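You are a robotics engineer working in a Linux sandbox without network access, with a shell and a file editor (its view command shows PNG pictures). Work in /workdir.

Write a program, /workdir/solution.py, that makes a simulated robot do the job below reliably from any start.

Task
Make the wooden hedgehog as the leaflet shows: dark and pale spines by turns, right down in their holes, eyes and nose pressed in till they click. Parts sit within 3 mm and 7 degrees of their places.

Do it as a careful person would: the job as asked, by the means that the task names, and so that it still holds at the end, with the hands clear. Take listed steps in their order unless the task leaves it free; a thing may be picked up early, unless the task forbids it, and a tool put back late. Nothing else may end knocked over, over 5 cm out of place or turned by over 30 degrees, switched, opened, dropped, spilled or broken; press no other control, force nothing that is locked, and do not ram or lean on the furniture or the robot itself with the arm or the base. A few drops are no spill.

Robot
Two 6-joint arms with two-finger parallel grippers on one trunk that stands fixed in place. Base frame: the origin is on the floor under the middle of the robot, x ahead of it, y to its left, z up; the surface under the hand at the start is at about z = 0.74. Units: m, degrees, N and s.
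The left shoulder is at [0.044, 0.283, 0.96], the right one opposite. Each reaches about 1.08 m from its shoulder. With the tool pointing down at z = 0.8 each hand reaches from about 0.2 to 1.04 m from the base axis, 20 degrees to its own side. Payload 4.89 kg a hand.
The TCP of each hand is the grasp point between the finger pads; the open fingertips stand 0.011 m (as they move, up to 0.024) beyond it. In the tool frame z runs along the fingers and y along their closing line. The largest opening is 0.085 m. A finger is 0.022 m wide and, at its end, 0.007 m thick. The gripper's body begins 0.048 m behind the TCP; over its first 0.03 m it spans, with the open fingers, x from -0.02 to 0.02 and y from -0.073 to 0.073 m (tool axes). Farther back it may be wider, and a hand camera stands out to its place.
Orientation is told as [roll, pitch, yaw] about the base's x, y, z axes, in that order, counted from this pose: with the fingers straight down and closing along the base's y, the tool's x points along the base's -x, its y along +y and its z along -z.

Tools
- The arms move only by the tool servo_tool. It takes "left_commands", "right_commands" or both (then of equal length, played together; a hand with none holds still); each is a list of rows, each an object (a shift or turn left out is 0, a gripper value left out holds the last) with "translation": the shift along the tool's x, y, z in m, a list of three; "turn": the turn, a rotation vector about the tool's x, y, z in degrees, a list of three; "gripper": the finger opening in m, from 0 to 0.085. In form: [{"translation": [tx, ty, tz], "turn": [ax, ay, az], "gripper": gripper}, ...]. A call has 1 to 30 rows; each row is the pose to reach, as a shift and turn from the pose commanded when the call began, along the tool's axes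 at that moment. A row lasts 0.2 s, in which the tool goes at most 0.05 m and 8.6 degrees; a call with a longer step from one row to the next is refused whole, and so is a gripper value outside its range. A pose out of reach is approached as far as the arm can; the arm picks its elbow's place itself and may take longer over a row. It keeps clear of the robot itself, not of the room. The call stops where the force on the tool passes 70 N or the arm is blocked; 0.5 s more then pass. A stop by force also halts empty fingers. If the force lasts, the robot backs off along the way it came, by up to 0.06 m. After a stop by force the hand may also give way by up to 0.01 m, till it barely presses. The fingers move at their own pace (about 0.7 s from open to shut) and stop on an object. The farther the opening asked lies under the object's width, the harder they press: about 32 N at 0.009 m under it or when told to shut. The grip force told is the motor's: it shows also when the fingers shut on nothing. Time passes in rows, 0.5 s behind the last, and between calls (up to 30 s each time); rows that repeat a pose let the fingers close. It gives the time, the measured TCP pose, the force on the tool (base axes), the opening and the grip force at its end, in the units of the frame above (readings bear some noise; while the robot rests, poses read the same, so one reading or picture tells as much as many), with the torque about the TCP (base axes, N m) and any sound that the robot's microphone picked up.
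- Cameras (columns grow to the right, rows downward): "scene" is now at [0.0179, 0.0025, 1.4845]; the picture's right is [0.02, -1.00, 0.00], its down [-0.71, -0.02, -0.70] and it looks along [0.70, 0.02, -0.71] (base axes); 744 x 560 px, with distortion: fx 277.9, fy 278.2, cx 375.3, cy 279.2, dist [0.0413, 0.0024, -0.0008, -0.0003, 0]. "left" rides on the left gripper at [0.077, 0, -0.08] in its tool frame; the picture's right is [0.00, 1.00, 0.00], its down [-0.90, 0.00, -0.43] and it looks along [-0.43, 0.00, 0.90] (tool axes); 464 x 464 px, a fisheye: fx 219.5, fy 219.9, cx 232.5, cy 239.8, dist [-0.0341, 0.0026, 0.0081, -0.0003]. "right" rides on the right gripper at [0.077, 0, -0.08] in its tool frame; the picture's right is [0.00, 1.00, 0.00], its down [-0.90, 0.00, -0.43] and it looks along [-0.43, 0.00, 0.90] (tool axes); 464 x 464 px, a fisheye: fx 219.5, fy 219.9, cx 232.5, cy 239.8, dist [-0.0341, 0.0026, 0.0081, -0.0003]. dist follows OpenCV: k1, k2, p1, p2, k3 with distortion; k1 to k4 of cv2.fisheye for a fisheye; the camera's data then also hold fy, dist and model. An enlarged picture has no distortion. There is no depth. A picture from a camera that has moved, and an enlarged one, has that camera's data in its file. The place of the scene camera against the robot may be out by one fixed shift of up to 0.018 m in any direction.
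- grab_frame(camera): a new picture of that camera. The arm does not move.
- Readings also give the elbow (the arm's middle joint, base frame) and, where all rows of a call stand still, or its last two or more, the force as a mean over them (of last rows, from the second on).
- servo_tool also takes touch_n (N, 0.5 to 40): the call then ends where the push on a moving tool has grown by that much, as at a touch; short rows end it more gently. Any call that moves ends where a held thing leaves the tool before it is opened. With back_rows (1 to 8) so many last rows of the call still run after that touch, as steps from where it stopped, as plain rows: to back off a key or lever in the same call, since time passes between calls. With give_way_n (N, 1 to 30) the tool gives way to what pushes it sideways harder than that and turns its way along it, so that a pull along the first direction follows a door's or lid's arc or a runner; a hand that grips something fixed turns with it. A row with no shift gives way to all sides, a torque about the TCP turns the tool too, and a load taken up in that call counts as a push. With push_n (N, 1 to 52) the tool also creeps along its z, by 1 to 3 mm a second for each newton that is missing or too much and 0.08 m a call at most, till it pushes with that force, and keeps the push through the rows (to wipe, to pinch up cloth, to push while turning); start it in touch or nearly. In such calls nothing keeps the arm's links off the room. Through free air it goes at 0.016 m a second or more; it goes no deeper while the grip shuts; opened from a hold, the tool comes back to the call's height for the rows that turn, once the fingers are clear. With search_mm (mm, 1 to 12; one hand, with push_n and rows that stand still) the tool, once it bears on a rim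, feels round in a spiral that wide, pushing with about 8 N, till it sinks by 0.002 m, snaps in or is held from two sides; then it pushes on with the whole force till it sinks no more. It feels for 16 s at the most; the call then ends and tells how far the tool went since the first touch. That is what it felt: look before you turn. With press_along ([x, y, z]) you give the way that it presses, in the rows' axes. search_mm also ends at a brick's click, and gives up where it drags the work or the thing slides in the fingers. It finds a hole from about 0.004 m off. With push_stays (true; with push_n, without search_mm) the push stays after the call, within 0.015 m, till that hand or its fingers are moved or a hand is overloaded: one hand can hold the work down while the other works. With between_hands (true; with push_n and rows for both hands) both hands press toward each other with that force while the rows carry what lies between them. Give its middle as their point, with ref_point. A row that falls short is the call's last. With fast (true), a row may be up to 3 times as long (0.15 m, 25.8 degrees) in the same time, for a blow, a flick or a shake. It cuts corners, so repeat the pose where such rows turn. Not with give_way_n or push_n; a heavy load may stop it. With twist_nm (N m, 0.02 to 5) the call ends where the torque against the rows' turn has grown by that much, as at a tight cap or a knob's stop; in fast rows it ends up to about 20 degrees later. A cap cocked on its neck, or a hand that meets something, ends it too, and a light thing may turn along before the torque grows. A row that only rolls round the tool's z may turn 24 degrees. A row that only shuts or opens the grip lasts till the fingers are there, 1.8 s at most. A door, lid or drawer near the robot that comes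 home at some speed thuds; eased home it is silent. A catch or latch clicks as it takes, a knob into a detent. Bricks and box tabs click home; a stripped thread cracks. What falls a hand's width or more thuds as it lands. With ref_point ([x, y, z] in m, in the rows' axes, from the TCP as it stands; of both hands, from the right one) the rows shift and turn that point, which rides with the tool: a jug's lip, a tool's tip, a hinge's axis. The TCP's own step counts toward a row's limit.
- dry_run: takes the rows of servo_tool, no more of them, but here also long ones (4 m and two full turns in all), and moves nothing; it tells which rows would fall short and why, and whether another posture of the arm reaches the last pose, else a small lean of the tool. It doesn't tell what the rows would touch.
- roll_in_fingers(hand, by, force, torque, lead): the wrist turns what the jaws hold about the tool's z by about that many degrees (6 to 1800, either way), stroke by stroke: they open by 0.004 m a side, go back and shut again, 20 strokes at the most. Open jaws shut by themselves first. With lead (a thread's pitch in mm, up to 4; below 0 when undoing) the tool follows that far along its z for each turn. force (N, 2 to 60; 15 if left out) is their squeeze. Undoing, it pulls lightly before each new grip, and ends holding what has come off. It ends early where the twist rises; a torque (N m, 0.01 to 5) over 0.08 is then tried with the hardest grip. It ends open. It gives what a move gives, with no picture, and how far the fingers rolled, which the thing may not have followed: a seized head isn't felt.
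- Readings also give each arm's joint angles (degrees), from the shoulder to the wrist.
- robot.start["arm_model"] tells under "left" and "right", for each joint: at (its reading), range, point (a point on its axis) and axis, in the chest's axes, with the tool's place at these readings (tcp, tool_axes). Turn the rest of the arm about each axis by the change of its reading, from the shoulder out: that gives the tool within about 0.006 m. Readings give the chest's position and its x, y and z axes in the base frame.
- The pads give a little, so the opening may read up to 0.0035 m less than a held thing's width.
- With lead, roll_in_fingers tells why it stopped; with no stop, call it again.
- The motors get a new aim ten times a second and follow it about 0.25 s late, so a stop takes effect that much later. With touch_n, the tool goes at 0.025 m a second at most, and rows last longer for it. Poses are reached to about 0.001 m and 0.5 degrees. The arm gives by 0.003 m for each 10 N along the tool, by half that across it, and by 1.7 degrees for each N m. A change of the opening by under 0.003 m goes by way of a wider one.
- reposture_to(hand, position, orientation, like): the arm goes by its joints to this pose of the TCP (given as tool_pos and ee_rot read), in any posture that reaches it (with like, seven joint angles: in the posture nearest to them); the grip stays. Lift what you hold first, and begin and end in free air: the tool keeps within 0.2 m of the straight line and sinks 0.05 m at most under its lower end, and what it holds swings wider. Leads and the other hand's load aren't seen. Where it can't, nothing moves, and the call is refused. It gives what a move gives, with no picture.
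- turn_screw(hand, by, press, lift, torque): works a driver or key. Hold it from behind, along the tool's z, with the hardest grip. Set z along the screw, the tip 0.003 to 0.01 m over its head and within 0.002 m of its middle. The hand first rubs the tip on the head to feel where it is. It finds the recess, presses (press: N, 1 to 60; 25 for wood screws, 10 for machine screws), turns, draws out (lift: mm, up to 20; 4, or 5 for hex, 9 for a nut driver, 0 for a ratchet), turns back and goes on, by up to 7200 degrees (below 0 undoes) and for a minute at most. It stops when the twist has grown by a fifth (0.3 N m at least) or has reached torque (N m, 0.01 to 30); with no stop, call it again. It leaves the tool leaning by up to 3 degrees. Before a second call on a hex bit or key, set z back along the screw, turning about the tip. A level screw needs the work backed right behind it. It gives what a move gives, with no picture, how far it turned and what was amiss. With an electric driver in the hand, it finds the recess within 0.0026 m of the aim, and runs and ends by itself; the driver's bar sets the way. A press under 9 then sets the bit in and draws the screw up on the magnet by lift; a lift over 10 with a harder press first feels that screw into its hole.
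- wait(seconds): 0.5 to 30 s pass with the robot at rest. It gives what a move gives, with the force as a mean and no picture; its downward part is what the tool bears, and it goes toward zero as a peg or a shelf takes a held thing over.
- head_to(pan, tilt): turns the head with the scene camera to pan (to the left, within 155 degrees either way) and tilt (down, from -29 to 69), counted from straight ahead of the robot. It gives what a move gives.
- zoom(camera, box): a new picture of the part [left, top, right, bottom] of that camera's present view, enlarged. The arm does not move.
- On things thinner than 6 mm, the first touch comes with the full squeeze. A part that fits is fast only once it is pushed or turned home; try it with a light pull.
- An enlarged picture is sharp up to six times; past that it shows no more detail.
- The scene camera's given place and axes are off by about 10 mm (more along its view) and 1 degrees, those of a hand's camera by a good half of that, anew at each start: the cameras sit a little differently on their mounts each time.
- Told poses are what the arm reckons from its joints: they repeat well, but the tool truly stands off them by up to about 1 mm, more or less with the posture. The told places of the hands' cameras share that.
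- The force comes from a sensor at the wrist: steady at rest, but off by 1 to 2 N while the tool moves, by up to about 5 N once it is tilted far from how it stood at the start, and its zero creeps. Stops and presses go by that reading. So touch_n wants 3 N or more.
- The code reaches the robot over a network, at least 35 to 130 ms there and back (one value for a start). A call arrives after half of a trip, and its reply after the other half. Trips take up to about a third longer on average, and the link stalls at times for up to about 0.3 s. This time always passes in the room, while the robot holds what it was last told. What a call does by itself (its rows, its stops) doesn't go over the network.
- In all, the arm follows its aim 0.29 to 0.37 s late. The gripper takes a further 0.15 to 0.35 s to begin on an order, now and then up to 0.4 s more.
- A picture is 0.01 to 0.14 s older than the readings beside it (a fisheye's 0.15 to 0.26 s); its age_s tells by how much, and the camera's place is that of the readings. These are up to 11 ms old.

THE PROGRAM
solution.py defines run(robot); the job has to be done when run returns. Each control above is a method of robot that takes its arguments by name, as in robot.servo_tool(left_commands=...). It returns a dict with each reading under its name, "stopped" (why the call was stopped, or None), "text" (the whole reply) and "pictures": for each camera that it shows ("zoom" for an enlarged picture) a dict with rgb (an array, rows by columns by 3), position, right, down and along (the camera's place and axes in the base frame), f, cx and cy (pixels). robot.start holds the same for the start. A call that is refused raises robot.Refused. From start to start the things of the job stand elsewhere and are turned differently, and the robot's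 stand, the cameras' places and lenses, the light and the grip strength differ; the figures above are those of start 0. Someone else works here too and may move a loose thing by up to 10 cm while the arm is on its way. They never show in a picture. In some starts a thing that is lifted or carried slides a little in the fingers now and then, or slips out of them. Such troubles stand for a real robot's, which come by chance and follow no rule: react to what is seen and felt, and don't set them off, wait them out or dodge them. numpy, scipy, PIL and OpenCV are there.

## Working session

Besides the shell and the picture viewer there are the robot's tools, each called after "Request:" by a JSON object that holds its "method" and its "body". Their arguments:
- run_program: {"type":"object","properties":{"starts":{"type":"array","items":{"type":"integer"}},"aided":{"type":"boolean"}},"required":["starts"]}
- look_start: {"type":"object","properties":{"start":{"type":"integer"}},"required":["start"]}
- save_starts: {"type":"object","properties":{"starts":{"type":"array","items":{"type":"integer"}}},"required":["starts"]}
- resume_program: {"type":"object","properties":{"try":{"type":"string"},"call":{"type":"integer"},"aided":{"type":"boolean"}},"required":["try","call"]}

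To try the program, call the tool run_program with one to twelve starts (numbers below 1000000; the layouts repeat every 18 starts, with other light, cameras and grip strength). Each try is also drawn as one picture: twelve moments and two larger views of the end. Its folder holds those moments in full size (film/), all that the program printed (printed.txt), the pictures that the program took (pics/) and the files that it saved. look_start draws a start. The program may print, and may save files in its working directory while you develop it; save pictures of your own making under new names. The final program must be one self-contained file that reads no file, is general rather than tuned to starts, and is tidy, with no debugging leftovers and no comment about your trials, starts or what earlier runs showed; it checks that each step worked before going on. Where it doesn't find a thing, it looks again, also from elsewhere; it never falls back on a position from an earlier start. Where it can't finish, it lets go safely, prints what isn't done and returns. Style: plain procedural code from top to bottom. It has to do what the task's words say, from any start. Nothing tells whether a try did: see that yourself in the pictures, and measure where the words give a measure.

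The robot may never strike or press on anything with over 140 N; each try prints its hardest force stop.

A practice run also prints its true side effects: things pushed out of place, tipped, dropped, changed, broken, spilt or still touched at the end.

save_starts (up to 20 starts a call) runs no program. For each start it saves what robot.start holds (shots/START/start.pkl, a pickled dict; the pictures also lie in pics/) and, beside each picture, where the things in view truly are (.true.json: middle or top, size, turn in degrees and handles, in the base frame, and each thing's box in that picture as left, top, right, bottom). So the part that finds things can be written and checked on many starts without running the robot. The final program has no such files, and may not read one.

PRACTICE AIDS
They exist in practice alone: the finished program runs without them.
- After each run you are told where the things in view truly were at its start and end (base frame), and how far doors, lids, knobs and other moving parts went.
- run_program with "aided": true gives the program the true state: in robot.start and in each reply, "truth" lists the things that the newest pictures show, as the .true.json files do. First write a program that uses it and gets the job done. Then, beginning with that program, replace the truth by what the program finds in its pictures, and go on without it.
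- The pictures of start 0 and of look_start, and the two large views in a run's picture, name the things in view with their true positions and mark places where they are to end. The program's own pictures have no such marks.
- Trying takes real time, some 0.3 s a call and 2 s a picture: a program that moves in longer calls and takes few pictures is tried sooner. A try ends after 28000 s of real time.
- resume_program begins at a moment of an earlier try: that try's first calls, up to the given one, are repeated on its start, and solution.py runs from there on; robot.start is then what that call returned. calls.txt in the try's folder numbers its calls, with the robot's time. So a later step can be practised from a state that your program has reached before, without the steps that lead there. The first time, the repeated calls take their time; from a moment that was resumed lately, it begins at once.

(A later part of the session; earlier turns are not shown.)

Request:
{"method": "run_program", "body": {"starts": [300,301,302,303,304,305,306,307,308,309,310,311]}}

```text
start 300: the program ran to its end; ended at 695 s after 403 calls; force stops 0; side effects: none; picture: runs/032_start300/film.png
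truly, at the start (base frame, m): hedgehog body middle [0.744, 0.011, 0.77], turned 6.0 degrees; walnut spine middle [0.74, 0.195, 0.782], turned -90.0 degrees; maple spine middle [0.74, -0.175, 0.782], turned -90.0 degrees; walnut spine middle [0.74, 0.155, 0.782], turned -90.0 degrees; maple spine middle [0.74, -0.215, 0.782], turned -90.0 degrees; walnut spine middle [0.782, 0.195, 0.782], turned -90.0 degrees; maple spine middle [0.782, -0.175, 0.782], turned -90.0 degrees; walnut spine middle [0.782, 0.155, 0.782], turned -90.0 degrees; maple spine middle [0.782, -0.215, 0.782], turned -90.0 degrees; walnut spine middle [0.824, 0.195, 0.782], turned -90.0 degrees; maple spine middle [0.824, -0.175, 0.782], turned -90.0 degrees; walnut spine middle [0.824, 0.155, 0.782], turned -90.0 degrees; maple spine middle [0.824, -0.215, 0.782], turned -90.0 degrees; glass eye middle [0.601, 0.194, 0.75], turned 54.0 degrees; glass eye middle [0.646, 0.172, 0.75], turned -153.0 degrees; glass nose middle [0.716, -0.085, 0.752], turned -150.0 degrees
truly, at the end (base frame, m): hedgehog body middle [0.736, 0.057, 0.77], turned -178.0 degrees; walnut spine middle [0.744, 0.028, 0.813], turned -140.0 degrees; maple spine middle [0.716, 0.023, 0.815], turned -67.0 degrees; walnut spine middle [0.743, 0.087, 0.813], turned -155.0 degrees; maple spine middle [0.745, 0.058, 0.819], turned -106.0 degrees; walnut spine middle [0.715, 0.056, 0.823], turned -41.0 degrees; maple spine middle [0.685, 0.056, 0.819], turned -94.0 degrees; walnut spine middle [0.688, 0.024, 0.812], turned -54.0 degrees; maple spine middle [0.714, 0.091, 0.815], turned -134.0 degrees; walnut spine middle [0.687, 0.088, 0.812], turned -86.0 degrees; maple spine middle [0.663, 0.082, 0.802], turned -146.0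 degrees; walnut spine middle [0.66, 0.055, 0.807], turned -74.0 degrees; maple spine middle [0.664, 0.029, 0.802], turned -76.0 degrees; glass eye middle [0.775, 0.046, 0.777], turned -137.0 degrees; glass eye middle [0.774, 0.071, 0.777], turned 79.0 degrees; glass nose middle [0.805, 0.059, 0.769], turned 18.0 degrees
The hedgehog is built.

start 301: the program ran to its end; ended at 952 s after 504 calls; force stops 0; side effects: none; picture: runs/032_start301/film.png
truly, at the start (base frame, m): hedgehog body middle [0.831, -0.107, 0.77], turned -111.0 degrees; walnut spine middle [0.79, 0.145, 0.782], turned -90.0 degrees; maple spine middle [0.79, -0.225, 0.782], turned -90.0 degrees; walnut spine middle [0.79, 0.105, 0.782], turned -90.0 degrees; maple spine middle [0.79, -0.265, 0.782], turned -90.0 degrees; walnut spine middle [0.832, 0.145, 0.782], turned -90.0 degrees; maple spine middle [0.832, -0.225, 0.782], turned -90.0 degrees; walnut spine middle [0.832, 0.105, 0.782], turned -90.0 degrees; maple spine middle [0.832, -0.265, 0.782], turned -90.0 degrees; walnut spine middle [0.874, 0.145, 0.782], turned -90.0 degrees; maple spine middle [0.874, -0.225, 0.782], turned -90.0 degrees; walnut spine middle [0.874, 0.105, 0.782], turned -90.0 degrees; maple spine middle [0.874, -0.265, 0.782], turned -90.0 degrees; glass eye middle [0.656, 0.141, 0.75], turned -144.0 degrees; glass nose middle [0.7, -0.174, 0.752], turned -127.0 degrees; bog oak bowl middle [0.742, -0.364, 0.78], turned -94.0 degrees
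truly, at the end (base frame, m): hedgehog body middle [0.748, -0.029, 0.77], turned 147.0 degrees; walnut spine middle [0.77, -0.009, 0.813], turned -49.0 degrees; maple spine middle [0.711, -0.047, 0.815], turned -105.0 degrees; walnut spine middle [0.738, -0.058, 0.813], turned -70.0 degrees; maple spine middle [0.755, -0.034, 0.819], turned -117.0 degrees; walnut spine middle [0.73, -0.018, 0.823], turned -72.0 degrees; maple spine middle [0.705, -0.001, 0.819], turned -134.0 degrees; walnut spine middle [0.689, -0.03, 0.812], turned -72.0 degrees; maple spine middle [0.749, 0.011, 0.815], turned -20.0 degrees; walnut spine middle [0.724, 0.024, 0.812], turned -121.0 degrees; maple spine middle [0.701, 0.032, 0.802], turned 0.0 degrees; walnut spine middle [0.684, 0.012, 0.807], turned -107.0 degrees; maple spine middle [0.672, -0.012, 0.802], turned -110.0 degrees; glass eye middle [0.787, -0.04, 0.777], turned 51.0 degrees; glass eye middle [0.773, -0.061, 0.777], turned 158.0 degrees; glass nose middle [0.805, -0.067, 0.769], turned 163.0 degrees
The hedgehog is built.

start 302: the program ran to its end; ended at 615 s after 362 calls; force stops 0; side effects: none; picture: runs/032_start302/film.png
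truly, at the start (base frame, m): hedgehog body middle [0.718, 0.004, 0.77], turned 132.0 degrees; walnut spine middle [0.74, 0.195, 0.782], turned -90.0 degrees; maple spine middle [0.74, -0.175, 0.782], turned -90.0 degrees; walnut spine middle [0.74, 0.155, 0.782], turned -90.0 degrees; maple spine middle [0.74, -0.215, 0.782], turned -90.0 degrees; walnut spine middle [0.782, 0.195, 0.782], turned -90.0 degrees; maple spine middle [0.782, -0.175, 0.782], turned -90.0 degrees; walnut spine middle [0.782, 0.155, 0.782], turned -90.0 degrees; maple spine middle [0.782, -0.215, 0.782], turned -90.0 degrees; walnut spine middle [0.824, 0.195, 0.782], turned -90.0 degrees; maple spine middle [0.824, -0.175, 0.782], turned -90.0 degrees; walnut spine middle [0.824, 0.155, 0.782], turned -90.0 degrees; maple spine middle [0.824, -0.215, 0.782], turned -90.0 degrees; glass eye middle [0.663, 0.243, 0.75], turned 83.0 degrees; glass nose middle [0.665, -0.266, 0.752], turned 61.0 degrees; bog oak bowl middle [0.692, -0.314, 0.78], turned -94.0 degrees
truly, at the end (base frame, m): hedgehog body middle [0.718, 0.004, 0.77], turned 132.0 degrees; walnut spine middle [0.701, -0.022, 0.813], turned -6.0 degrees; maple spine middle [0.679, -0.003, 0.815], turned -118.0 degrees; walnut spine middle [0.745, 0.018, 0.813], turned -57.0 degrees; maple spine middle [0.724, -0.003, 0.819], turned -117.0 degrees; walnut spine middle [0.704, 0.02, 0.823], turned -81.0 degrees; maple spine middle [0.684, 0.042, 0.819], turned -143.0 degrees; walnut spine middle [0.662, 0.019, 0.812], turned -83.0 degrees; maple spine middle [0.73, 0.042, 0.815], turned -36.0 degrees; walnut spine middle [0.71, 0.062, 0.812], turned -139.0 degrees; maple spine middle [0.69, 0.076, 0.802], turned -15.0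 degrees; walnut spine middle [0.668, 0.06, 0.807], turned -124.0 degrees; maple spine middle [0.65, 0.041, 0.802], turned -128.0 degrees; glass eye middle [0.753, -0.017, 0.777], turned 119.0 degrees; glass eye middle [0.735, -0.033, 0.777], turned 126.0 degrees; glass nose middle [0.764, -0.047, 0.769], turned -63.0 degrees
The hedgehog is built.

start 303: the program ran to its end; ended at 696 s after 390 calls; force stops 0; side effects: none; picture: runs/032_start303/film.png
truly, at the start (base frame, m): hedgehog body middle [0.741, 0.053, 0.77], turned 26.0 degrees; walnut spine middle [0.74, 0.195, 0.782], turned -90.0 degrees; maple spine middle [0.74, -0.175, 0.782], turned -90.0 degrees; walnut spine middle [0.74, 0.155, 0.782], turned -90.0 degrees; maple spine middle [0.74, -0.215, 0.782], turned -90.0 degrees; walnut spine middle [0.782, 0.195, 0.782], turned -90.0 degrees; maple spine middle [0.782, -0.175, 0.782], turned -90.0 degrees; walnut spine middle [0.782, 0.155, 0.782], turned -90.0 degrees; maple spine middle [0.782, -0.215, 0.782], turned -90.0 degrees; walnut spine middle [0.824, 0.195, 0.782], turned -90.0 degrees; maple spine middle [0.824, -0.175, 0.782], turned -90.0 degrees; walnut spine middle [0.824, 0.155, 0.782], turned -90.0 degrees; maple spine middle [0.824, -0.215, 0.782], turned -90.0 degrees; glass eye middle [0.651, 0.207, 0.75], turned -42.0 degrees; glass eye middle [0.606, 0.224, 0.75], turned -41.0 degrees; glass nose middle [0.63, -0.237, 0.752], turned 164.0 degrees
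truly, at the end (base frame, m): hedgehog body middle [0.728, 0.044, 0.77], turned 165.0 degrees; walnut spine middle [0.728, 0.014, 0.813], turned -128.0 degrees; maple spine middle [0.699, 0.016, 0.815], turned -84.0 degrees; walnut spine middle [0.743, 0.07, 0.813], turned -161.0 degrees; maple spine middle [0.737, 0.042, 0.819], turned -121.0 degrees; walnut spine middle [0.708, 0.05, 0.823], turned -56.0 degrees; maple spine middle [0.717, 0.082, 0.815], turned -108.0 degrees; walnut spine middle [0.673, 0.025, 0.812], turned -50.0 degrees; maple spine middle [0.679, 0.057, 0.819], turned -116.0 degrees; walnut spine middle [0.689, 0.088, 0.812], turned -110.0 degrees; maple spine middle [0.665, 0.088, 0.802], turned -163.0 degrees; walnut spine middle [0.655, 0.063, 0.807], turned -90.0 degrees; maple spine middle [0.65, 0.037, 0.802], turned -114.0 degrees; glass eye middle [0.769, 0.046, 0.777], turned 167.0 degrees; glass eye middle [0.762, 0.022, 0.777], turned 118.0 degrees; glass nose middle [0.795, 0.027, 0.769], turned -34.0 degrees
The hedgehog is built.

start 304: the program ran to its end; ended at 761 s after 407 calls; force stops 0; side effects: none; picture: runs/032_start304/film.png
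truly, at the start (base frame, m): hedgehog body middle [0.791, 0.066, 0.77], turned 13.0 degrees; walnut spine middle [0.79, 0.195, 0.782], turned -90.0 degrees; maple spine middle [0.79, -0.175, 0.782], turned -90.0 degrees; walnut spine middle [0.79, 0.155, 0.782], turned -90.0 degrees; maple spine middle [0.79, -0.215, 0.782], turned -90.0 degrees; walnut spine middle [0.832, 0.195, 0.782], turned -90.0 degrees; maple spine middle [0.832, -0.175, 0.782], turned -90.0 degrees; walnut spine middle [0.832, 0.155, 0.782], turned -90.0 degrees; maple spine middle [0.832, -0.215, 0.782], turned -90.0 degrees; walnut spine middle [0.874, 0.195, 0.782], turned -90.0 degrees; maple spine middle [0.874, -0.175, 0.782], turned -90.0 degrees; walnut spine middle [0.874, 0.155, 0.782], turned -90.0 degrees; maple spine middle [0.874, -0.215, 0.782], turned -90.0 degrees; glass eye middle [0.659, 0.126, 0.75], turned -159.0 degrees; glass nose middle [0.716, -0.128, 0.752], turned -175.0 degrees; bog oak bowl middle [0.742, -0.314, 0.78], turned -94.0 degrees
truly, at the end (base frame, m): hedgehog body middle [0.755, 0.04, 0.77], turned 173.0 degrees; walnut spine middle [0.759, 0.01, 0.813], turned -114.0 degrees; maple spine middle [0.729, 0.009, 0.815], turned -79.0 degrees; walnut spine middle [0.766, 0.068, 0.813], turned -152.0 degrees; maple spine middle [0.764, 0.039, 0.819], turned -114.0 degrees; walnut spine middle [0.733, 0.043, 0.823], turned -51.0 degrees; maple spine middle [0.704, 0.047, 0.819], turned -112.0 degrees; walnut spine middle [0.702, 0.014, 0.812], turned -49.0 degrees; maple spine middle [0.738, 0.077, 0.815], turned -144.0 degrees; walnut spine middle [0.711, 0.079, 0.812], turned -102.0 degrees; maple spine middle [0.686, 0.076, 0.802], turned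 -156.0 degrees; walnut spine middle [0.679, 0.05, 0.807], turned -83.0 degrees; maple spine middle [0.679, 0.023, 0.802], turned -88.0 degrees; glass eye middle [0.795, 0.048, 0.777], turned 47.0 degrees; glass eye middle [0.791, 0.023, 0.777], turned 6.0 degrees; glass nose middle [0.823, 0.032, 0.769], turned 17.0 degrees
The hedgehog is built.

start 305: the program ran to its end; ended at 1052 s after 564 calls; force stops 0; side effects: none; picture: runs/032_start305/film.png
truly, at the start (base frame, m): hedgehog body middle [0.802, -0.078, 0.77], turned -156.0 degrees; walnut spine middle [0.79, 0.145, 0.782], turned -90.0 degrees; maple spine middle [0.79, -0.225, 0.782], turned -90.0 degrees; walnut spine middle [0.79, 0.105, 0.782], turned -90.0 degrees; maple spine middle [0.79, -0.265, 0.782], turned -90.0 degrees; walnut spine middle [0.832, 0.145, 0.782], turned -90.0 degrees; maple spine middle [0.832, -0.225, 0.782], turned -90.0 degrees; walnut spine middle [0.832, 0.105, 0.782], turned -90.0 degrees; maple spine middle [0.832, -0.265, 0.782], turned -90.0 degrees; walnut spine middle [0.874, 0.145, 0.782], turned -90.0 degrees; maple spine middle [0.874, -0.225, 0.782], turned -90.0 degrees; walnut spine middle [0.874, 0.105, 0.782], turned -90.0 degrees; maple spine middle [0.874, -0.265, 0.782], turned -90.0 degrees; glass eye middle [0.667, 0.145, 0.75], turned 33.0 degrees; glass eye middle [0.706, 0.105, 0.745], turned 176.0 degrees; glass nose middle [0.712, -0.243, 0.752], turned 91.0 degrees
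truly, at the end (base frame, m): hedgehog body middle [0.74, -0.005, 0.77], turned 153.0 degrees; walnut spine middle [0.733, -0.035, 0.813], turned -134.0 degrees; maple spine middle [0.705, -0.026, 0.815], turned -99.0 degrees; walnut spine middle [0.759, 0.017, 0.813], turned -34.0 degrees; maple spine middle [0.747, -0.009, 0.819], turned -117.0 degrees; walnut spine middle [0.721, 0.004, 0.823], turned -66.0 degrees; maple spine middle [0.736, 0.034, 0.815], turned -112.0 degrees; walnut spine middle [0.681, -0.012, 0.812], turned -63.0 degrees; maple spine middle [0.694, 0.018, 0.819], turned -132.0 degrees; walnut spine middle [0.711, 0.046, 0.812], turned -123.0 degrees; maple spine middle [0.687, 0.052, 0.802], turned 6.0 degrees; walnut spine middle [0.672, 0.029, 0.807], turned -103.0 degrees; maple spine middle [0.662, 0.004, 0.802], turned -107.0 degrees; glass eye middle [0.779, -0.012, 0.777], turned 19.0 degrees; glass eye middle [0.768, -0.034, 0.777], turned -54.0 degrees; glass nose middle [0.8, -0.037, 0.769], turned 1.0 degrees
The hedgehog is built.

start 306: the program ran to its end; ended at 691 s after 413 calls; force stops 0; side effects: none; picture: runs/032_start306/film.png
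truly, at the start (base frame, m): hedgehog body middle [0.754, -0.083, 0.77], turned 164.0 degrees; walnut spine middle [0.74, 0.195, 0.782], turned -90.0 degrees; maple spine middle [0.74, -0.175, 0.782], turned -90.0 degrees; walnut spine middle [0.74, 0.155, 0.782], turned -90.0 degrees; maple spine middle [0.74, -0.215, 0.782], turned -90.0 degrees; walnut spine middle [0.782, 0.195, 0.782], turned -90.0 degrees; maple spine middle [0.782, -0.175, 0.782], turned -90.0 degrees; walnut spine middle [0.782, 0.155, 0.782], turned -90.0 degrees; maple spine middle [0.782, -0.215, 0.782], turned -90.0 degrees; walnut spine middle [0.824, 0.195, 0.782], turned -90.0 degrees; maple spine middle [0.824, -0.175, 0.782], turned -90.0 degrees; walnut spine middle [0.824, 0.155, 0.782], turned -90.0 degrees; maple spine middle [0.824, -0.215, 0.782], turned -90.0 degrees; glass eye middle [0.609, 0.201, 0.75], turned -90.0 degrees; glass eye middle [0.655, 0.234, 0.75], turned -125.0 degrees; glass nose middle [0.625, -0.123, 0.752], turned -25.0 degrees
truly, at the end (base frame, m): hedgehog body middle [0.701, -0.086, 0.77], turned 144.0 degrees; walnut spine middle [0.725, -0.067, 0.813], turned -81.0 degrees; maple spine middle [0.664, -0.101, 0.815], turned -98.0 degrees; walnut spine middle [0.689, -0.114, 0.813], turned -72.0 degrees; maple spine middle [0.708, -0.091, 0.819], turned -119.0 degrees; walnut spine middle [0.683, -0.073, 0.823], turned -74.0 degrees; maple spine middle [0.66, -0.055, 0.819], turned -120.0 degrees; walnut spine middle [0.642, -0.083, 0.812], turned -77.0 degrees; maple spine middle [0.704, -0.046, 0.815], turned 166.0 degrees; walnut spine middle [0.68, -0.031, 0.812], turned -133.0 degrees; maple spine middle [0.658, -0.021, 0.802], turned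 -3.0 degrees; walnut spine middle [0.639, -0.041, 0.807], turned -111.0 degrees; maple spine middle [0.626, -0.064, 0.802], turned -118.0 degrees; glass eye middle [0.724, -0.119, 0.777], turned -170.0 degrees; glass eye middle [0.739, -0.098, 0.777], turned -83.0 degrees; glass nose middle [0.756, -0.126, 0.769], turned -79.0 degrees
The hedgehog is built.

start 307: the program ran to its end; ended at 879 s after 462 calls; force stops 0; side effects: none; picture: runs/032_start307/film.png
truly, at the start (base frame, m): hedgehog body middle [0.812, 0.041, 0.77], turned -85.0 degrees; walnut spine middle [0.79, 0.245, 0.782], turned -90.0 degrees; maple spine middle [0.79, -0.125, 0.782], turned -90.0 degrees; walnut spine middle [0.79, 0.205, 0.782], turned -90.0 degrees; maple spine middle [0.79, -0.165, 0.782], turned -90.0 degrees; walnut spine middle [0.832, 0.245, 0.782], turned -90.0 degrees; maple spine middle [0.832, -0.125, 0.782], turned -90.0 degrees; walnut spine middle [0.832, 0.205, 0.782], turned -90.0 degrees; maple spine middle [0.832, -0.165, 0.782], turned -90.0 degrees; walnut spine middle [0.874, 0.245, 0.782], turned -90.0 degrees; maple spine middle [0.874, -0.125, 0.782], turned -90.0 degrees; walnut spine middle [0.874, 0.205, 0.782], turned -90.0 degrees; maple spine middle [0.874, -0.165, 0.782], turned -90.0 degrees; glass eye middle [0.672, 0.257, 0.75], turned 156.0 degrees; glass nose middle [0.689, -0.044, 0.752], turned -6.0 degrees; bog oak bowl middle [0.742, -0.264, 0.78], turned -94.0 degrees
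truly, at the end (base frame, m): hedgehog body middle [0.759, -0.008, 0.77], turned 156.0 degrees; walnut spine middle [0.778, 0.016, 0.813], turned -39.0 degrees; maple spine middle [0.726, -0.03, 0.815], turned -93.0 degrees; walnut spine middle [0.754, -0.037, 0.813], turned -92.0 degrees; maple spine middle [0.767, -0.011, 0.819], turned -120.0 degrees; walnut spine middle [0.74, 0.001, 0.823], turned -66.0 degrees; maple spine middle [0.754, 0.033, 0.815], turned -130.0 degrees; walnut spine middle [0.701, -0.018, 0.812], turned -60.0 degrees; maple spine middle [0.712, 0.013, 0.819], turned -120.0 degrees; walnut spine middle [0.728, 0.042, 0.812], turned -111.0 degrees; maple spine middle [0.703, 0.046, 0.802], turned -171.0 degrees; walnut spine middle [0.69, 0.023, 0.807], turned -99.0 degrees; maple spine middle [0.681, -0.002, 0.802], turned -102.0 degrees; glass eye middle [0.8, -0.012, 0.777], turned -102.0 degrees; glass eye middle [0.79, -0.034, 0.777], turned -65.0 degrees; glass nose middle [0.822, -0.035, 0.769], turned 171.0 degrees
The hedgehog is built.

start 308: the program ran to its end; ended at 629 s after 371 calls; force stops 0; side effects: none; picture: runs/032_start308/film.png
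truly, at the start (base frame, m): hedgehog body middle [0.721, -0.044, 0.77], turned 66.0 degrees; walnut spine middle [0.74, 0.145, 0.782], turned -90.0 degrees; maple spine middle [0.74, -0.225, 0.782], turned -90.0 degrees; walnut spine middle [0.74, 0.105, 0.782], turned -90.0 degrees; maple spine middle [0.74, -0.265, 0.782], turned -90.0 degrees; walnut spine middle [0.782, 0.145, 0.782], turned -90.0 degrees; maple spine middle [0.782, -0.225, 0.782], turned -90.0 degrees; walnut spine middle [0.782, 0.105, 0.782], turned -90.0 degrees; maple spine middle [0.782, -0.265, 0.782], turned -90.0 degrees; walnut spine middle [0.824, 0.145, 0.782], turned -90.0 degrees; maple spine middle [0.824, -0.225, 0.782], turned -90.0 degrees; walnut spine middle [0.824, 0.105, 0.782], turned -90.0 degrees; maple spine middle [0.824, -0.265, 0.782], turned -90.0 degrees; glass eye middle [0.654, 0.209, 0.75], turned -105.0 degrees; glass nose middle [0.617, -0.168, 0.752], turned 43.0 degrees; bog oak bowl middle [0.692, -0.364, 0.78], turned -94.0 degrees
truly, at the end (base frame, m): hedgehog body middle [0.744, 0.001, 0.77], turned 166.0 degrees; walnut spine middle [0.758, 0.028, 0.813], turned -160.0 degrees; maple spine middle [0.715, -0.027, 0.815], turned -85.0 degrees; walnut spine middle [0.744, -0.029, 0.813], turned -74.0 degrees; maple spine middle [0.753, -0.001, 0.819], turned -119.0 degrees; walnut spine middle [0.723, 0.007, 0.823], turned -54.0 degrees; maple spine middle [0.694, 0.014, 0.819], turned -120.0 degrees; walnut spine middle [0.688, -0.018, 0.812], turned -83.0 degrees; maple spine middle [0.732, 0.04, 0.815], turned -151.0 degrees; walnut spine middle [0.704, 0.045, 0.812], turned -99.0 degrees; maple spine middle [0.68, 0.045, 0.802], turned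 -163.0 degrees; walnut spine middle [0.67, 0.02, 0.807], turned -90.0 degrees; maple spine middle [0.667, -0.006, 0.802], turned -97.0 degrees; glass eye middle [0.778, -0.02, 0.777], turned 51.0 degrees; glass eye middle [0.784, 0.004, 0.777], turned 4.0 degrees; glass nose middle [0.81, -0.015, 0.769], turned -175.0 degrees
The hedgehog is built.

start 309: the program ran to its end; ended at 872 s after 464 calls; force stops 0; side effects: none; picture: runs/032_start309/film.png
truly, at the start (base frame, m): hedgehog body middle [0.773, -0.095, 0.77], turned 3.0 degrees; walnut spine middle [0.74, 0.145, 0.782], turned -90.0 degrees; maple spine middle [0.74, -0.225, 0.782], turned -90.0 degrees; walnut spine middle [0.74, 0.105, 0.782], turned -90.0 degrees; maple spine middle [0.74, -0.265, 0.782], turned -90.0 degrees; walnut spine middle [0.782, 0.145, 0.782], turned -90.0 degrees; maple spine middle [0.782, -0.225, 0.782], turned -90.0 degrees; walnut spine middle [0.782, 0.105, 0.782], turned -90.0 degrees; maple spine middle [0.782, -0.265, 0.782], turned -90.0 degrees; walnut spine middle [0.824, 0.145, 0.782], turned -90.0 degrees; maple spine middle [0.824, -0.225, 0.782], turned -90.0 degrees; walnut spine middle [0.824, 0.105, 0.782], turned -90.0 degrees; maple spine middle [0.824, -0.265, 0.782], turned -90.0 degrees; glass eye middle [0.65, 0.121, 0.75], turned -132.0 degrees; glass nose middle [0.661, -0.134, 0.752], turned -74.0 degrees; bog oak bowl middle [0.692, -0.364, 0.78], turned -94.0 degrees
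truly, at the end (base frame, m): hedgehog body middle [0.701, -0.063, 0.77], turned 146.0 degrees; walnut spine middle [0.723, -0.043, 0.813], turned -44.0 degrees; maple spine middle [0.664, -0.079, 0.815], turned -103.0 degrees; walnut spine middle [0.69, -0.091, 0.813], turned -93.0 degrees; maple spine middle [0.708, -0.068, 0.819], turned -118.0 degrees; walnut spine middle [0.683, -0.051, 0.823], turned -76.0 degrees; maple spine middle [0.658, -0.034, 0.819], turned -119.0 degrees; walnut spine middle [0.642, -0.062, 0.812], turned -69.0 degrees; maple spine middle [0.702, -0.023, 0.815], turned 150.0 degrees; walnut spine middle [0.678, -0.009, 0.812], turned -124.0 degrees; maple spine middle [0.655, 0.0, 0.802], turned -1.0 degrees; walnut spine middle [0.638, -0.02, 0.807], turned -111.0 degrees; maple spine middle [0.625, -0.044, 0.802], turned -112.0 degrees; glass eye middle [0.725, -0.095, 0.777], turned -1.0 degrees; glass eye middle [0.739, -0.074, 0.777], turned 140.0 degrees; glass nose middle [0.757, -0.101, 0.769], turned 34.0 degrees
The hedgehog is built.

start 310: the program ran to its end; ended at 835 s after 475 calls; force stops 0; side effects: none; picture: runs/032_start310/film.png
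truly, at the start (base frame, m): hedgehog body middle [0.722, 0.009, 0.77], turned 173.0 degrees; walnut spine middle [0.74, 0.195, 0.782], turned -90.0 degrees; maple spine middle [0.74, -0.175, 0.782], turned -90.0 degrees; walnut spine middle [0.74, 0.155, 0.782], turned -90.0 degrees; maple spine middle [0.74, -0.215, 0.782], turned -90.0 degrees; walnut spine middle [0.782, 0.195, 0.782], turned -90.0 degrees; maple spine middle [0.782, -0.175, 0.782], turned -90.0 degrees; walnut spine middle [0.782, 0.155, 0.782], turned -90.0 degrees; maple spine middle [0.782, -0.215, 0.782], turned -90.0 degrees; walnut spine middle [0.824, 0.195, 0.782], turned -90.0 degrees; maple spine middle [0.824, -0.175, 0.782], turned -90.0 degrees; walnut spine middle [0.824, 0.155, 0.782], turned -90.0 degrees; maple spine middle [0.824, -0.215, 0.782], turned -90.0 degrees; glass eye middle [0.614, 0.242, 0.75], turned -117.0 degrees; glass eye middle [0.648, 0.147, 0.75], turned 165.0 degrees; glass nose middle [0.647, -0.138, 0.752], turned 144.0 degrees
truly, at the end (base frame, m): hedgehog body middle [0.722, 0.009, 0.77], turned 173.0 degrees; walnut spine middle [0.726, -0.021, 0.813], turned -123.0 degrees; maple spine middle [0.697, -0.023, 0.815], turned -79.0 degrees; walnut spine middle [0.733, 0.037, 0.813], turned -89.0 degrees; maple spine middle [0.731, 0.008, 0.819], turned -116.0 degrees; walnut spine middle [0.701, 0.012, 0.823], turned -50.0 degrees; maple spine middle [0.671, 0.015, 0.819], turned -114.0 degrees; walnut spine middle [0.67, -0.017, 0.812], turned -44.0 degrees; maple spine middle [0.706, 0.046, 0.815], turned -173.0 degrees; walnut spine middle [0.647, 0.019, 0.807], turned -129.0 degrees; maple spine middle [0.653, 0.044, 0.802], turned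 -154.0 degrees; walnut spine middle [0.678, 0.048, 0.812], turned -115.0 degrees; maple spine middle [0.647, -0.008, 0.802], turned -86.0 degrees; glass eye middle [0.759, -0.009, 0.777], turned -141.0 degrees; glass eye middle [0.762, 0.016, 0.777], turned -170.0 degrees; glass nose middle [0.79, 0.0, 0.769], turned 143.0 degrees
The hedgehog is built.

start 311: the program ran to its end; ended at 688 s after 380 calls; force stops 0; side effects: none; picture: runs/032_start311/film.png
truly, at the start (base frame, m): hedgehog body middle [0.757, 0.055, 0.77], turned 88.0 degrees; walnut spine middle [0.79, 0.245, 0.782], turned -90.0 degrees; maple spine middle [0.79, -0.125, 0.782], turned -90.0 degrees; walnut spine middle [0.79, 0.205, 0.782], turned -90.0 degrees; maple spine middle [0.79, -0.165, 0.782], turned -90.0 degrees; walnut spine middle [0.832, 0.245, 0.782], turned -90.0 degrees; maple spine middle [0.832, -0.125, 0.782], turned -90.0 degrees; walnut spine middle [0.832, 0.205, 0.782], turned -90.0 degrees; maple spine middle [0.832, -0.165, 0.782], turned -90.0 degrees; walnut spine middle [0.874, 0.245, 0.782], turned -90.0 degrees; maple spine middle [0.874, -0.125, 0.782], turned -90.0 degrees; walnut spine middle [0.874, 0.205, 0.782], turned -90.0 degrees; maple spine middle [0.874, -0.165, 0.782], turned -90.0 degrees; glass eye middle [0.713, 0.305, 0.75], turned 170.0 degrees; glass eye middle [0.759, 0.304, 0.75], turned 160.0 degrees; glass nose middle [0.697, -0.127, 0.752], turned -97.0 degrees
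truly, at the end (base frame, m): hedgehog body middle [0.759, 0.044, 0.77], turned 178.0 degrees; walnut spine middle [0.765, 0.014, 0.813], turned -117.0 degrees; maple spine middle [0.737, 0.01, 0.815], turned -71.0 degrees; walnut spine middle [0.767, 0.073, 0.813], turned -147.0 degrees; maple spine middle [0.768, 0.043, 0.819], turned -109.0 degrees; walnut spine middle [0.737, 0.045, 0.823], turned -46.0 degrees; maple spine middle [0.707, 0.045, 0.819], turned -108.0 degrees; walnut spine middle [0.709, 0.013, 0.812], turned -42.0 degrees; maple spine middle [0.739, 0.079, 0.815], turned -138.0 degrees; walnut spine middle [0.711, 0.077, 0.812], turned -97.0 degrees; maple spine middle [0.686, 0.072, 0.802], turned -149.0 degrees; walnut spine middle [0.683, 0.046, 0.807], turned -77.0 degrees; maple spine middle [0.685, 0.019, 0.802], turned -80.0 degrees; glass eye middle [0.797, 0.03, 0.777], turned -21.0 degrees; glass eye middle [0.798, 0.055, 0.777], turned -163.0 degrees; glass nose middle [0.827, 0.042, 0.769], turned 68.0 degrees
The hedgehog is built.
```

```bash
cd /workdir && ls runs/032_start310 runs/032_start310/film; sed -n '100,103p' runs/032_start310/calls.txt | cut -c1-250; for r in runs/032_*; do echo "$r left-tool $(grep -c 'left the tool' $r/calls.txt) thud $(grep -c thud $r/calls.txt) snap $(grep -c snap $r/calls.txt) meet $(grep -c -i 'reach' $r/calls.txt)"; done; cat runs/032_*/calls.txt | sed -E 's/[0-9.]+/N/g' | cut -c1-110 | sort | uniq -c | sort -rn | head -12
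```

```text
runs/032_start310:
calls.txt
film
film.png
pics
printed.txt
solution.py

runs/032_start310/film:
00_0s.png
01_30s.png
02_79s.png
03_109s.png
04_141s.png
05_184s.png
06_263s.png
07_329s.png
08_412s.png
09_512s.png
10_718s.png
11_835s.png
100 178.7 s servo_tool
101 180.6 s servo_tool
102 183.1 s servo_tool
103 183.1 s zoom
runs/032_start300 left-tool 0 thud 0 snap 0 meet 0
runs/032_start301 left-tool 0 thud 0 snap 0 meet 0
runs/032_start302 left-tool 0 thud 0 snap 0 meet 0
runs/032_start303 left-tool 0 thud 0 snap 0 meet 0
runs/032_start304 left-tool 0 thud 0 snap 0 meet 0
runs/032_start305 left-tool 0 thud 0 snap 0 meet 0
runs/032_start306 left-tool 0 thud 0 snap 0 meet 0
runs/032_start307 left-tool 0 thud 0 snap 0 meet 0
runs/032_start308 left-tool 0 thud 0 snap 0 meet 0
runs/032_start309 left-tool 0 thud 0 snap 0 meet 0
runs/032_start310 left-tool 0 thud 0 snap 0 meet 0
runs/032_start311 left-tool 0 thud 0 snap 0 meet 0
   3316 N N s servo_tool
   1879 N N s zoom
```

View /workdir/runs/032_start310/film.png

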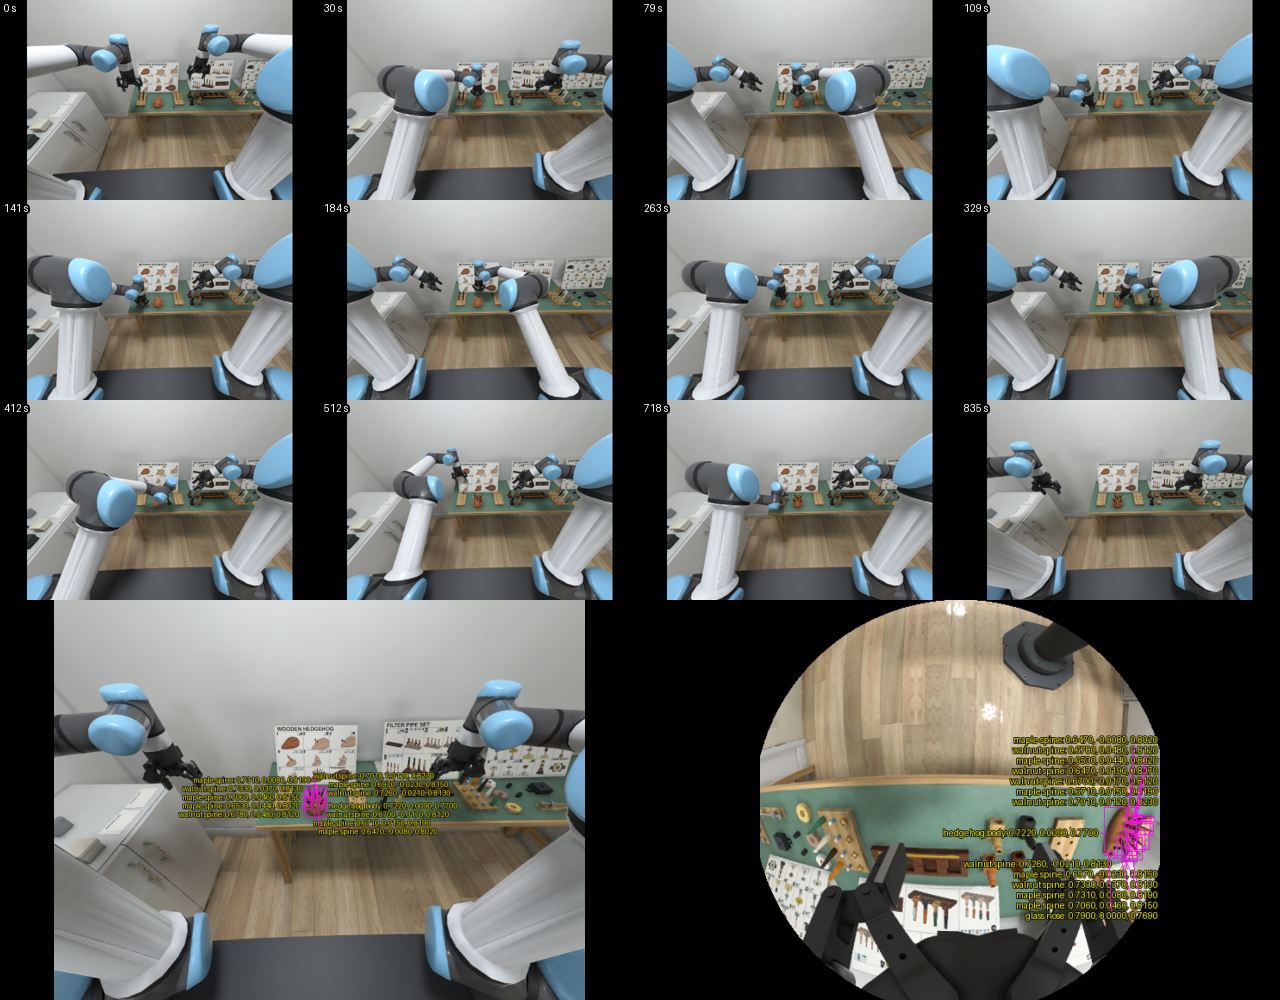

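```bash
cd /workdir && cat dev/p.py; ls runs/032_start310/pics | tail -4; cat $(ls runs/032_start310/pics/*.json | tail -1); python3 - <<'E'
import glob,cv2,numpy as np
ims=[]
for r in sorted(glob.glob('/workdir/runs/032_*')):
    fs=sorted(glob.glob(r+'/pics/*zoom*.png')); print(r[-3:],len(fs),end='; ')
    im=cv2.imread(fs[-4]); h=im.shape[0]; im=cv2.resize(im[h//10:-h//10,h//10:-h//10],(300,300),interpolation=cv2.INTER_AREA); cv2.putText(im,r[-3:],(4,16),0,.55,(0,0,255),2); ims.append(im)
cv2.imwrite('/tmp/end.png',np.vstack([np.hstack(ims[i:i+6]) for i in (0,6)]))
E
```

```text
import cv2,glob,sys,numpy as np
run,a,b,c,s=sys.argv[1],*map(int,sys.argv[2:6])
fs=[f for f in sorted(glob.glob(f'/workdir/runs/{run}/pics/*zoom.png')) if a<=int(f.split('/')[-1].split('_')[0])<=b]
ims=[cv2.resize(cv2.imread(f),(s,s),interpolation=cv2.INTER_AREA) for f in fs]
for im,f in zip(ims,fs): cv2.putText(im,f.split('/')[-1].split('_')[0],(4,18),0,.6,(0,255,255),2)
ims+=[ims[0]*0]*(-len(ims)%c)
cv2.imwrite('/tmp/m.png',np.vstack([np.hstack(ims[i:i+c]) for i in range(0,len(ims),c)])); print(len(fs))
519_zoom.json
519_zoom.png
521_zoom.json
521_zoom.png
{"position": [0.6557, -0.1339, 1.003], "right": [-0.9042, 0.4272, 0.0029], "down": [0.2915, 0.6119, 0.7352], "along": [0.3122, 0.6656, -0.6778], "f": 463.3, "cx": 215.2, "cy": 339.1, "age_s": 0.244}300 151; 301 171; 302 140; 303 143; 304 147; 305 195; 306 145; 307 160; 308 139; 309 164; 310 183; 311 141; 
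```

View /tmp/end.png

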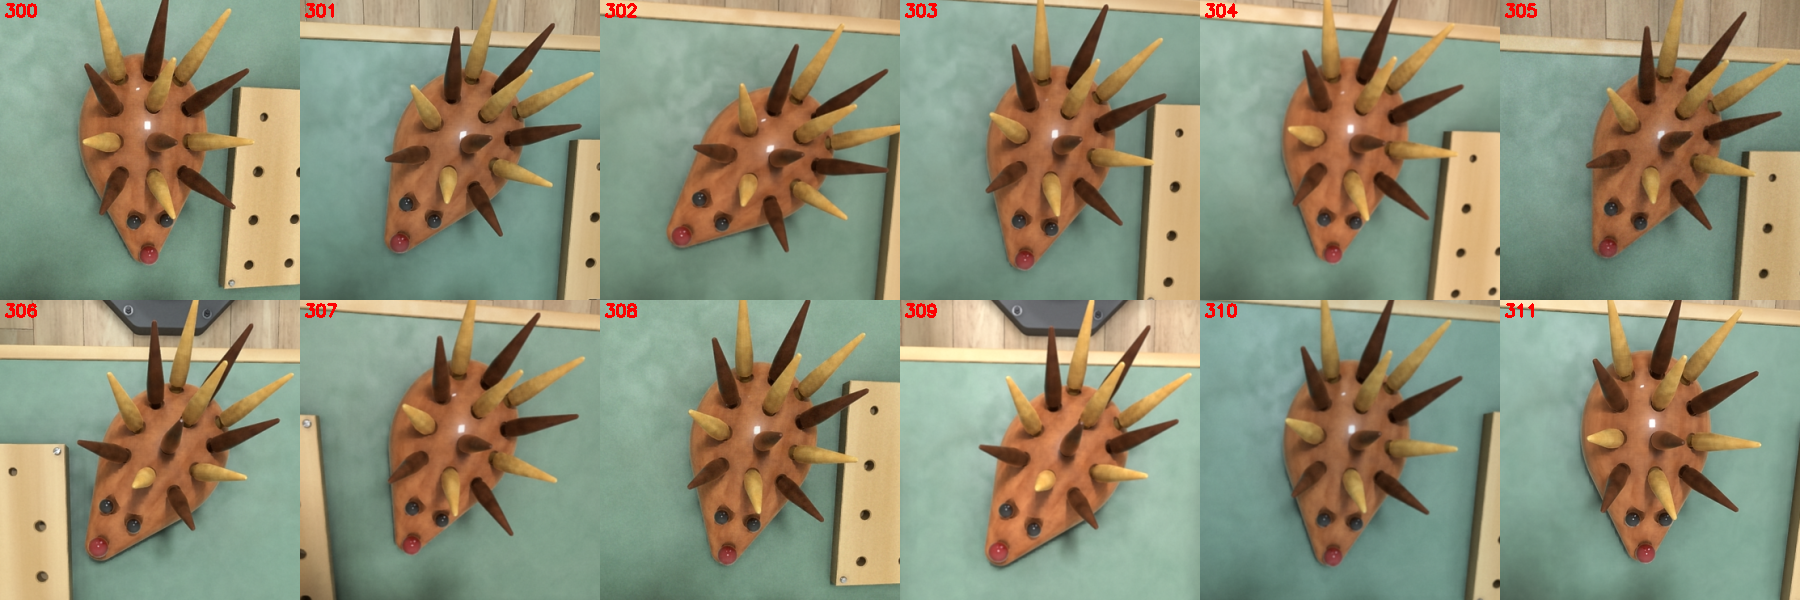

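```bash
cd /workdir && cat > dev/q.py <<'E'
import cv2,glob,sys,numpy as np,json
# q.py RUN t0 t1 cols size : pictures by robot time
run,a,b,c,s=sys.argv[1],*map(int,sys.argv[2:6])
T=[float(l.split()[1]) for l in open(f'/workdir/runs/{run}/calls.txt') if 'zoom' in l]
fs=sorted(glob.glob(f'/workdir/runs/{run}/pics/*zoom.png'))
sel=[(t,f) for t,f in zip(T,fs) if a<=t<=b]
ims=[]
for t,f in sel:
    im=cv2.resize(cv2.imread(f),(s,s),interpolation=cv2.INTER_AREA); cv2.putText(im,'%d'%t,(3,14),0,.5,(0,255,255),2); ims.append(im)
ims+=[ims[0]*0]*(-len(ims)%c)
cv2.imwrite('/tmp/m.png',np.vstack([np.hstack(ims[i:i+c]) for i in range(0,len(ims),c)])); print(len(sel))
E
python3 dev/q.py 032_start310 425 790 12 150
```

```text
70
```

View /tmp/m.png

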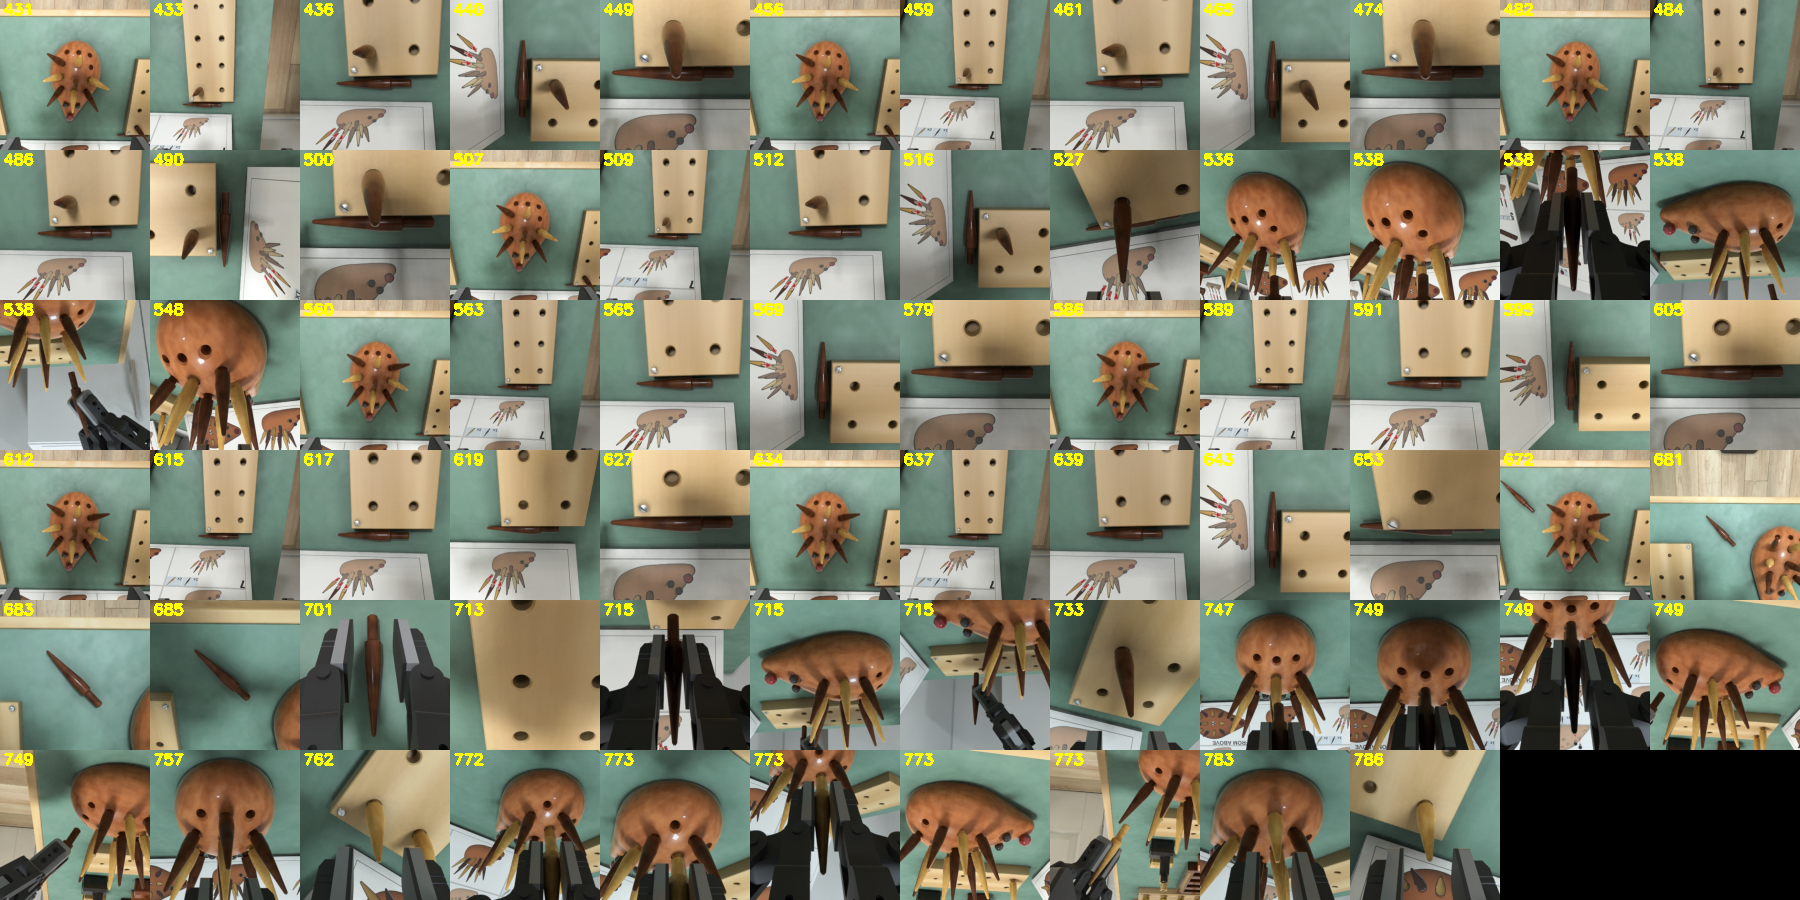

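```bash
cd /workdir && cat > /tmp/ep.py <<'E'
import glob,json,sys,numpy as np
for r in sorted(glob.glob('/workdir/runs/%s_*'%sys.argv[1])):
    T=[float(l.split()[1]) for l in open(r+'/calls.txt') if 'zoom' in l]
    J=[json.load(open(f)) for f in sorted(glob.glob(r+'/pics/*zoom.json'))]
    F=np.array([j['f'] for j in J]); out=[]
    if r.endswith('310'): print([(t,f) for t,f in zip(T,F) if 430<t<445 or 80<t<108])
    for i in range(len(F)-1):
        if 1<T[i+1]-T[i]<7 and abs(F[i]/F[i+1]-1)<0.04:
            if 660<F[i]<760: out.append('spine@%d'%T[i])
            if 1220<F[i]<1420: out.append('bead@%d'%T[i])
    print(r[-3:],*out)
E
python3 /tmp/ep.py 032; cmp solution.py /tmp/final_v2.py
```

```text
300 bead@107 bead@118 bead@121 bead@123 bead@125 spine@658
301 bead@88 bead@90 bead@93 bead@127
302 bead@87 bead@98 bead@101 bead@103 bead@105 spine@234
303 bead@87
304 bead@88 bead@99 bead@102 bead@104 bead@107
305 bead@99 bead@102 bead@105 bead@107 bead@133
306 bead@96 bead@98 bead@100
307 bead@86
308 bead@86 bead@98 bead@100 bead@102 bead@105
309 bead@99 bead@102 bead@104 bead@106 bead@173 bead@208
[(82.6, np.float64(230.0)), (84.8, np.float64(524.9)), (86.8, np.float64(1228.4)), (89.1, np.float64(1230.4)), (98.3, np.float64(1218.6)), (100.5, np.float64(1218.6)), (102.8, np.float64(1218.6)), (105.0, np.float64(1220.5)), (431.2, np.float64(474.5)), (433.9, np.float64(474.5)), (436.1, np.float64(674.0)), (440.1, np.float64(687.4))]
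310 bead@86 spine@436 spine@461 spine@486 spine@512 spine@565 spine@591 spine@617 spine@639 spine@683
311 bead@87 bead@99 bead@101 bead@103 bead@106 spine@650
```

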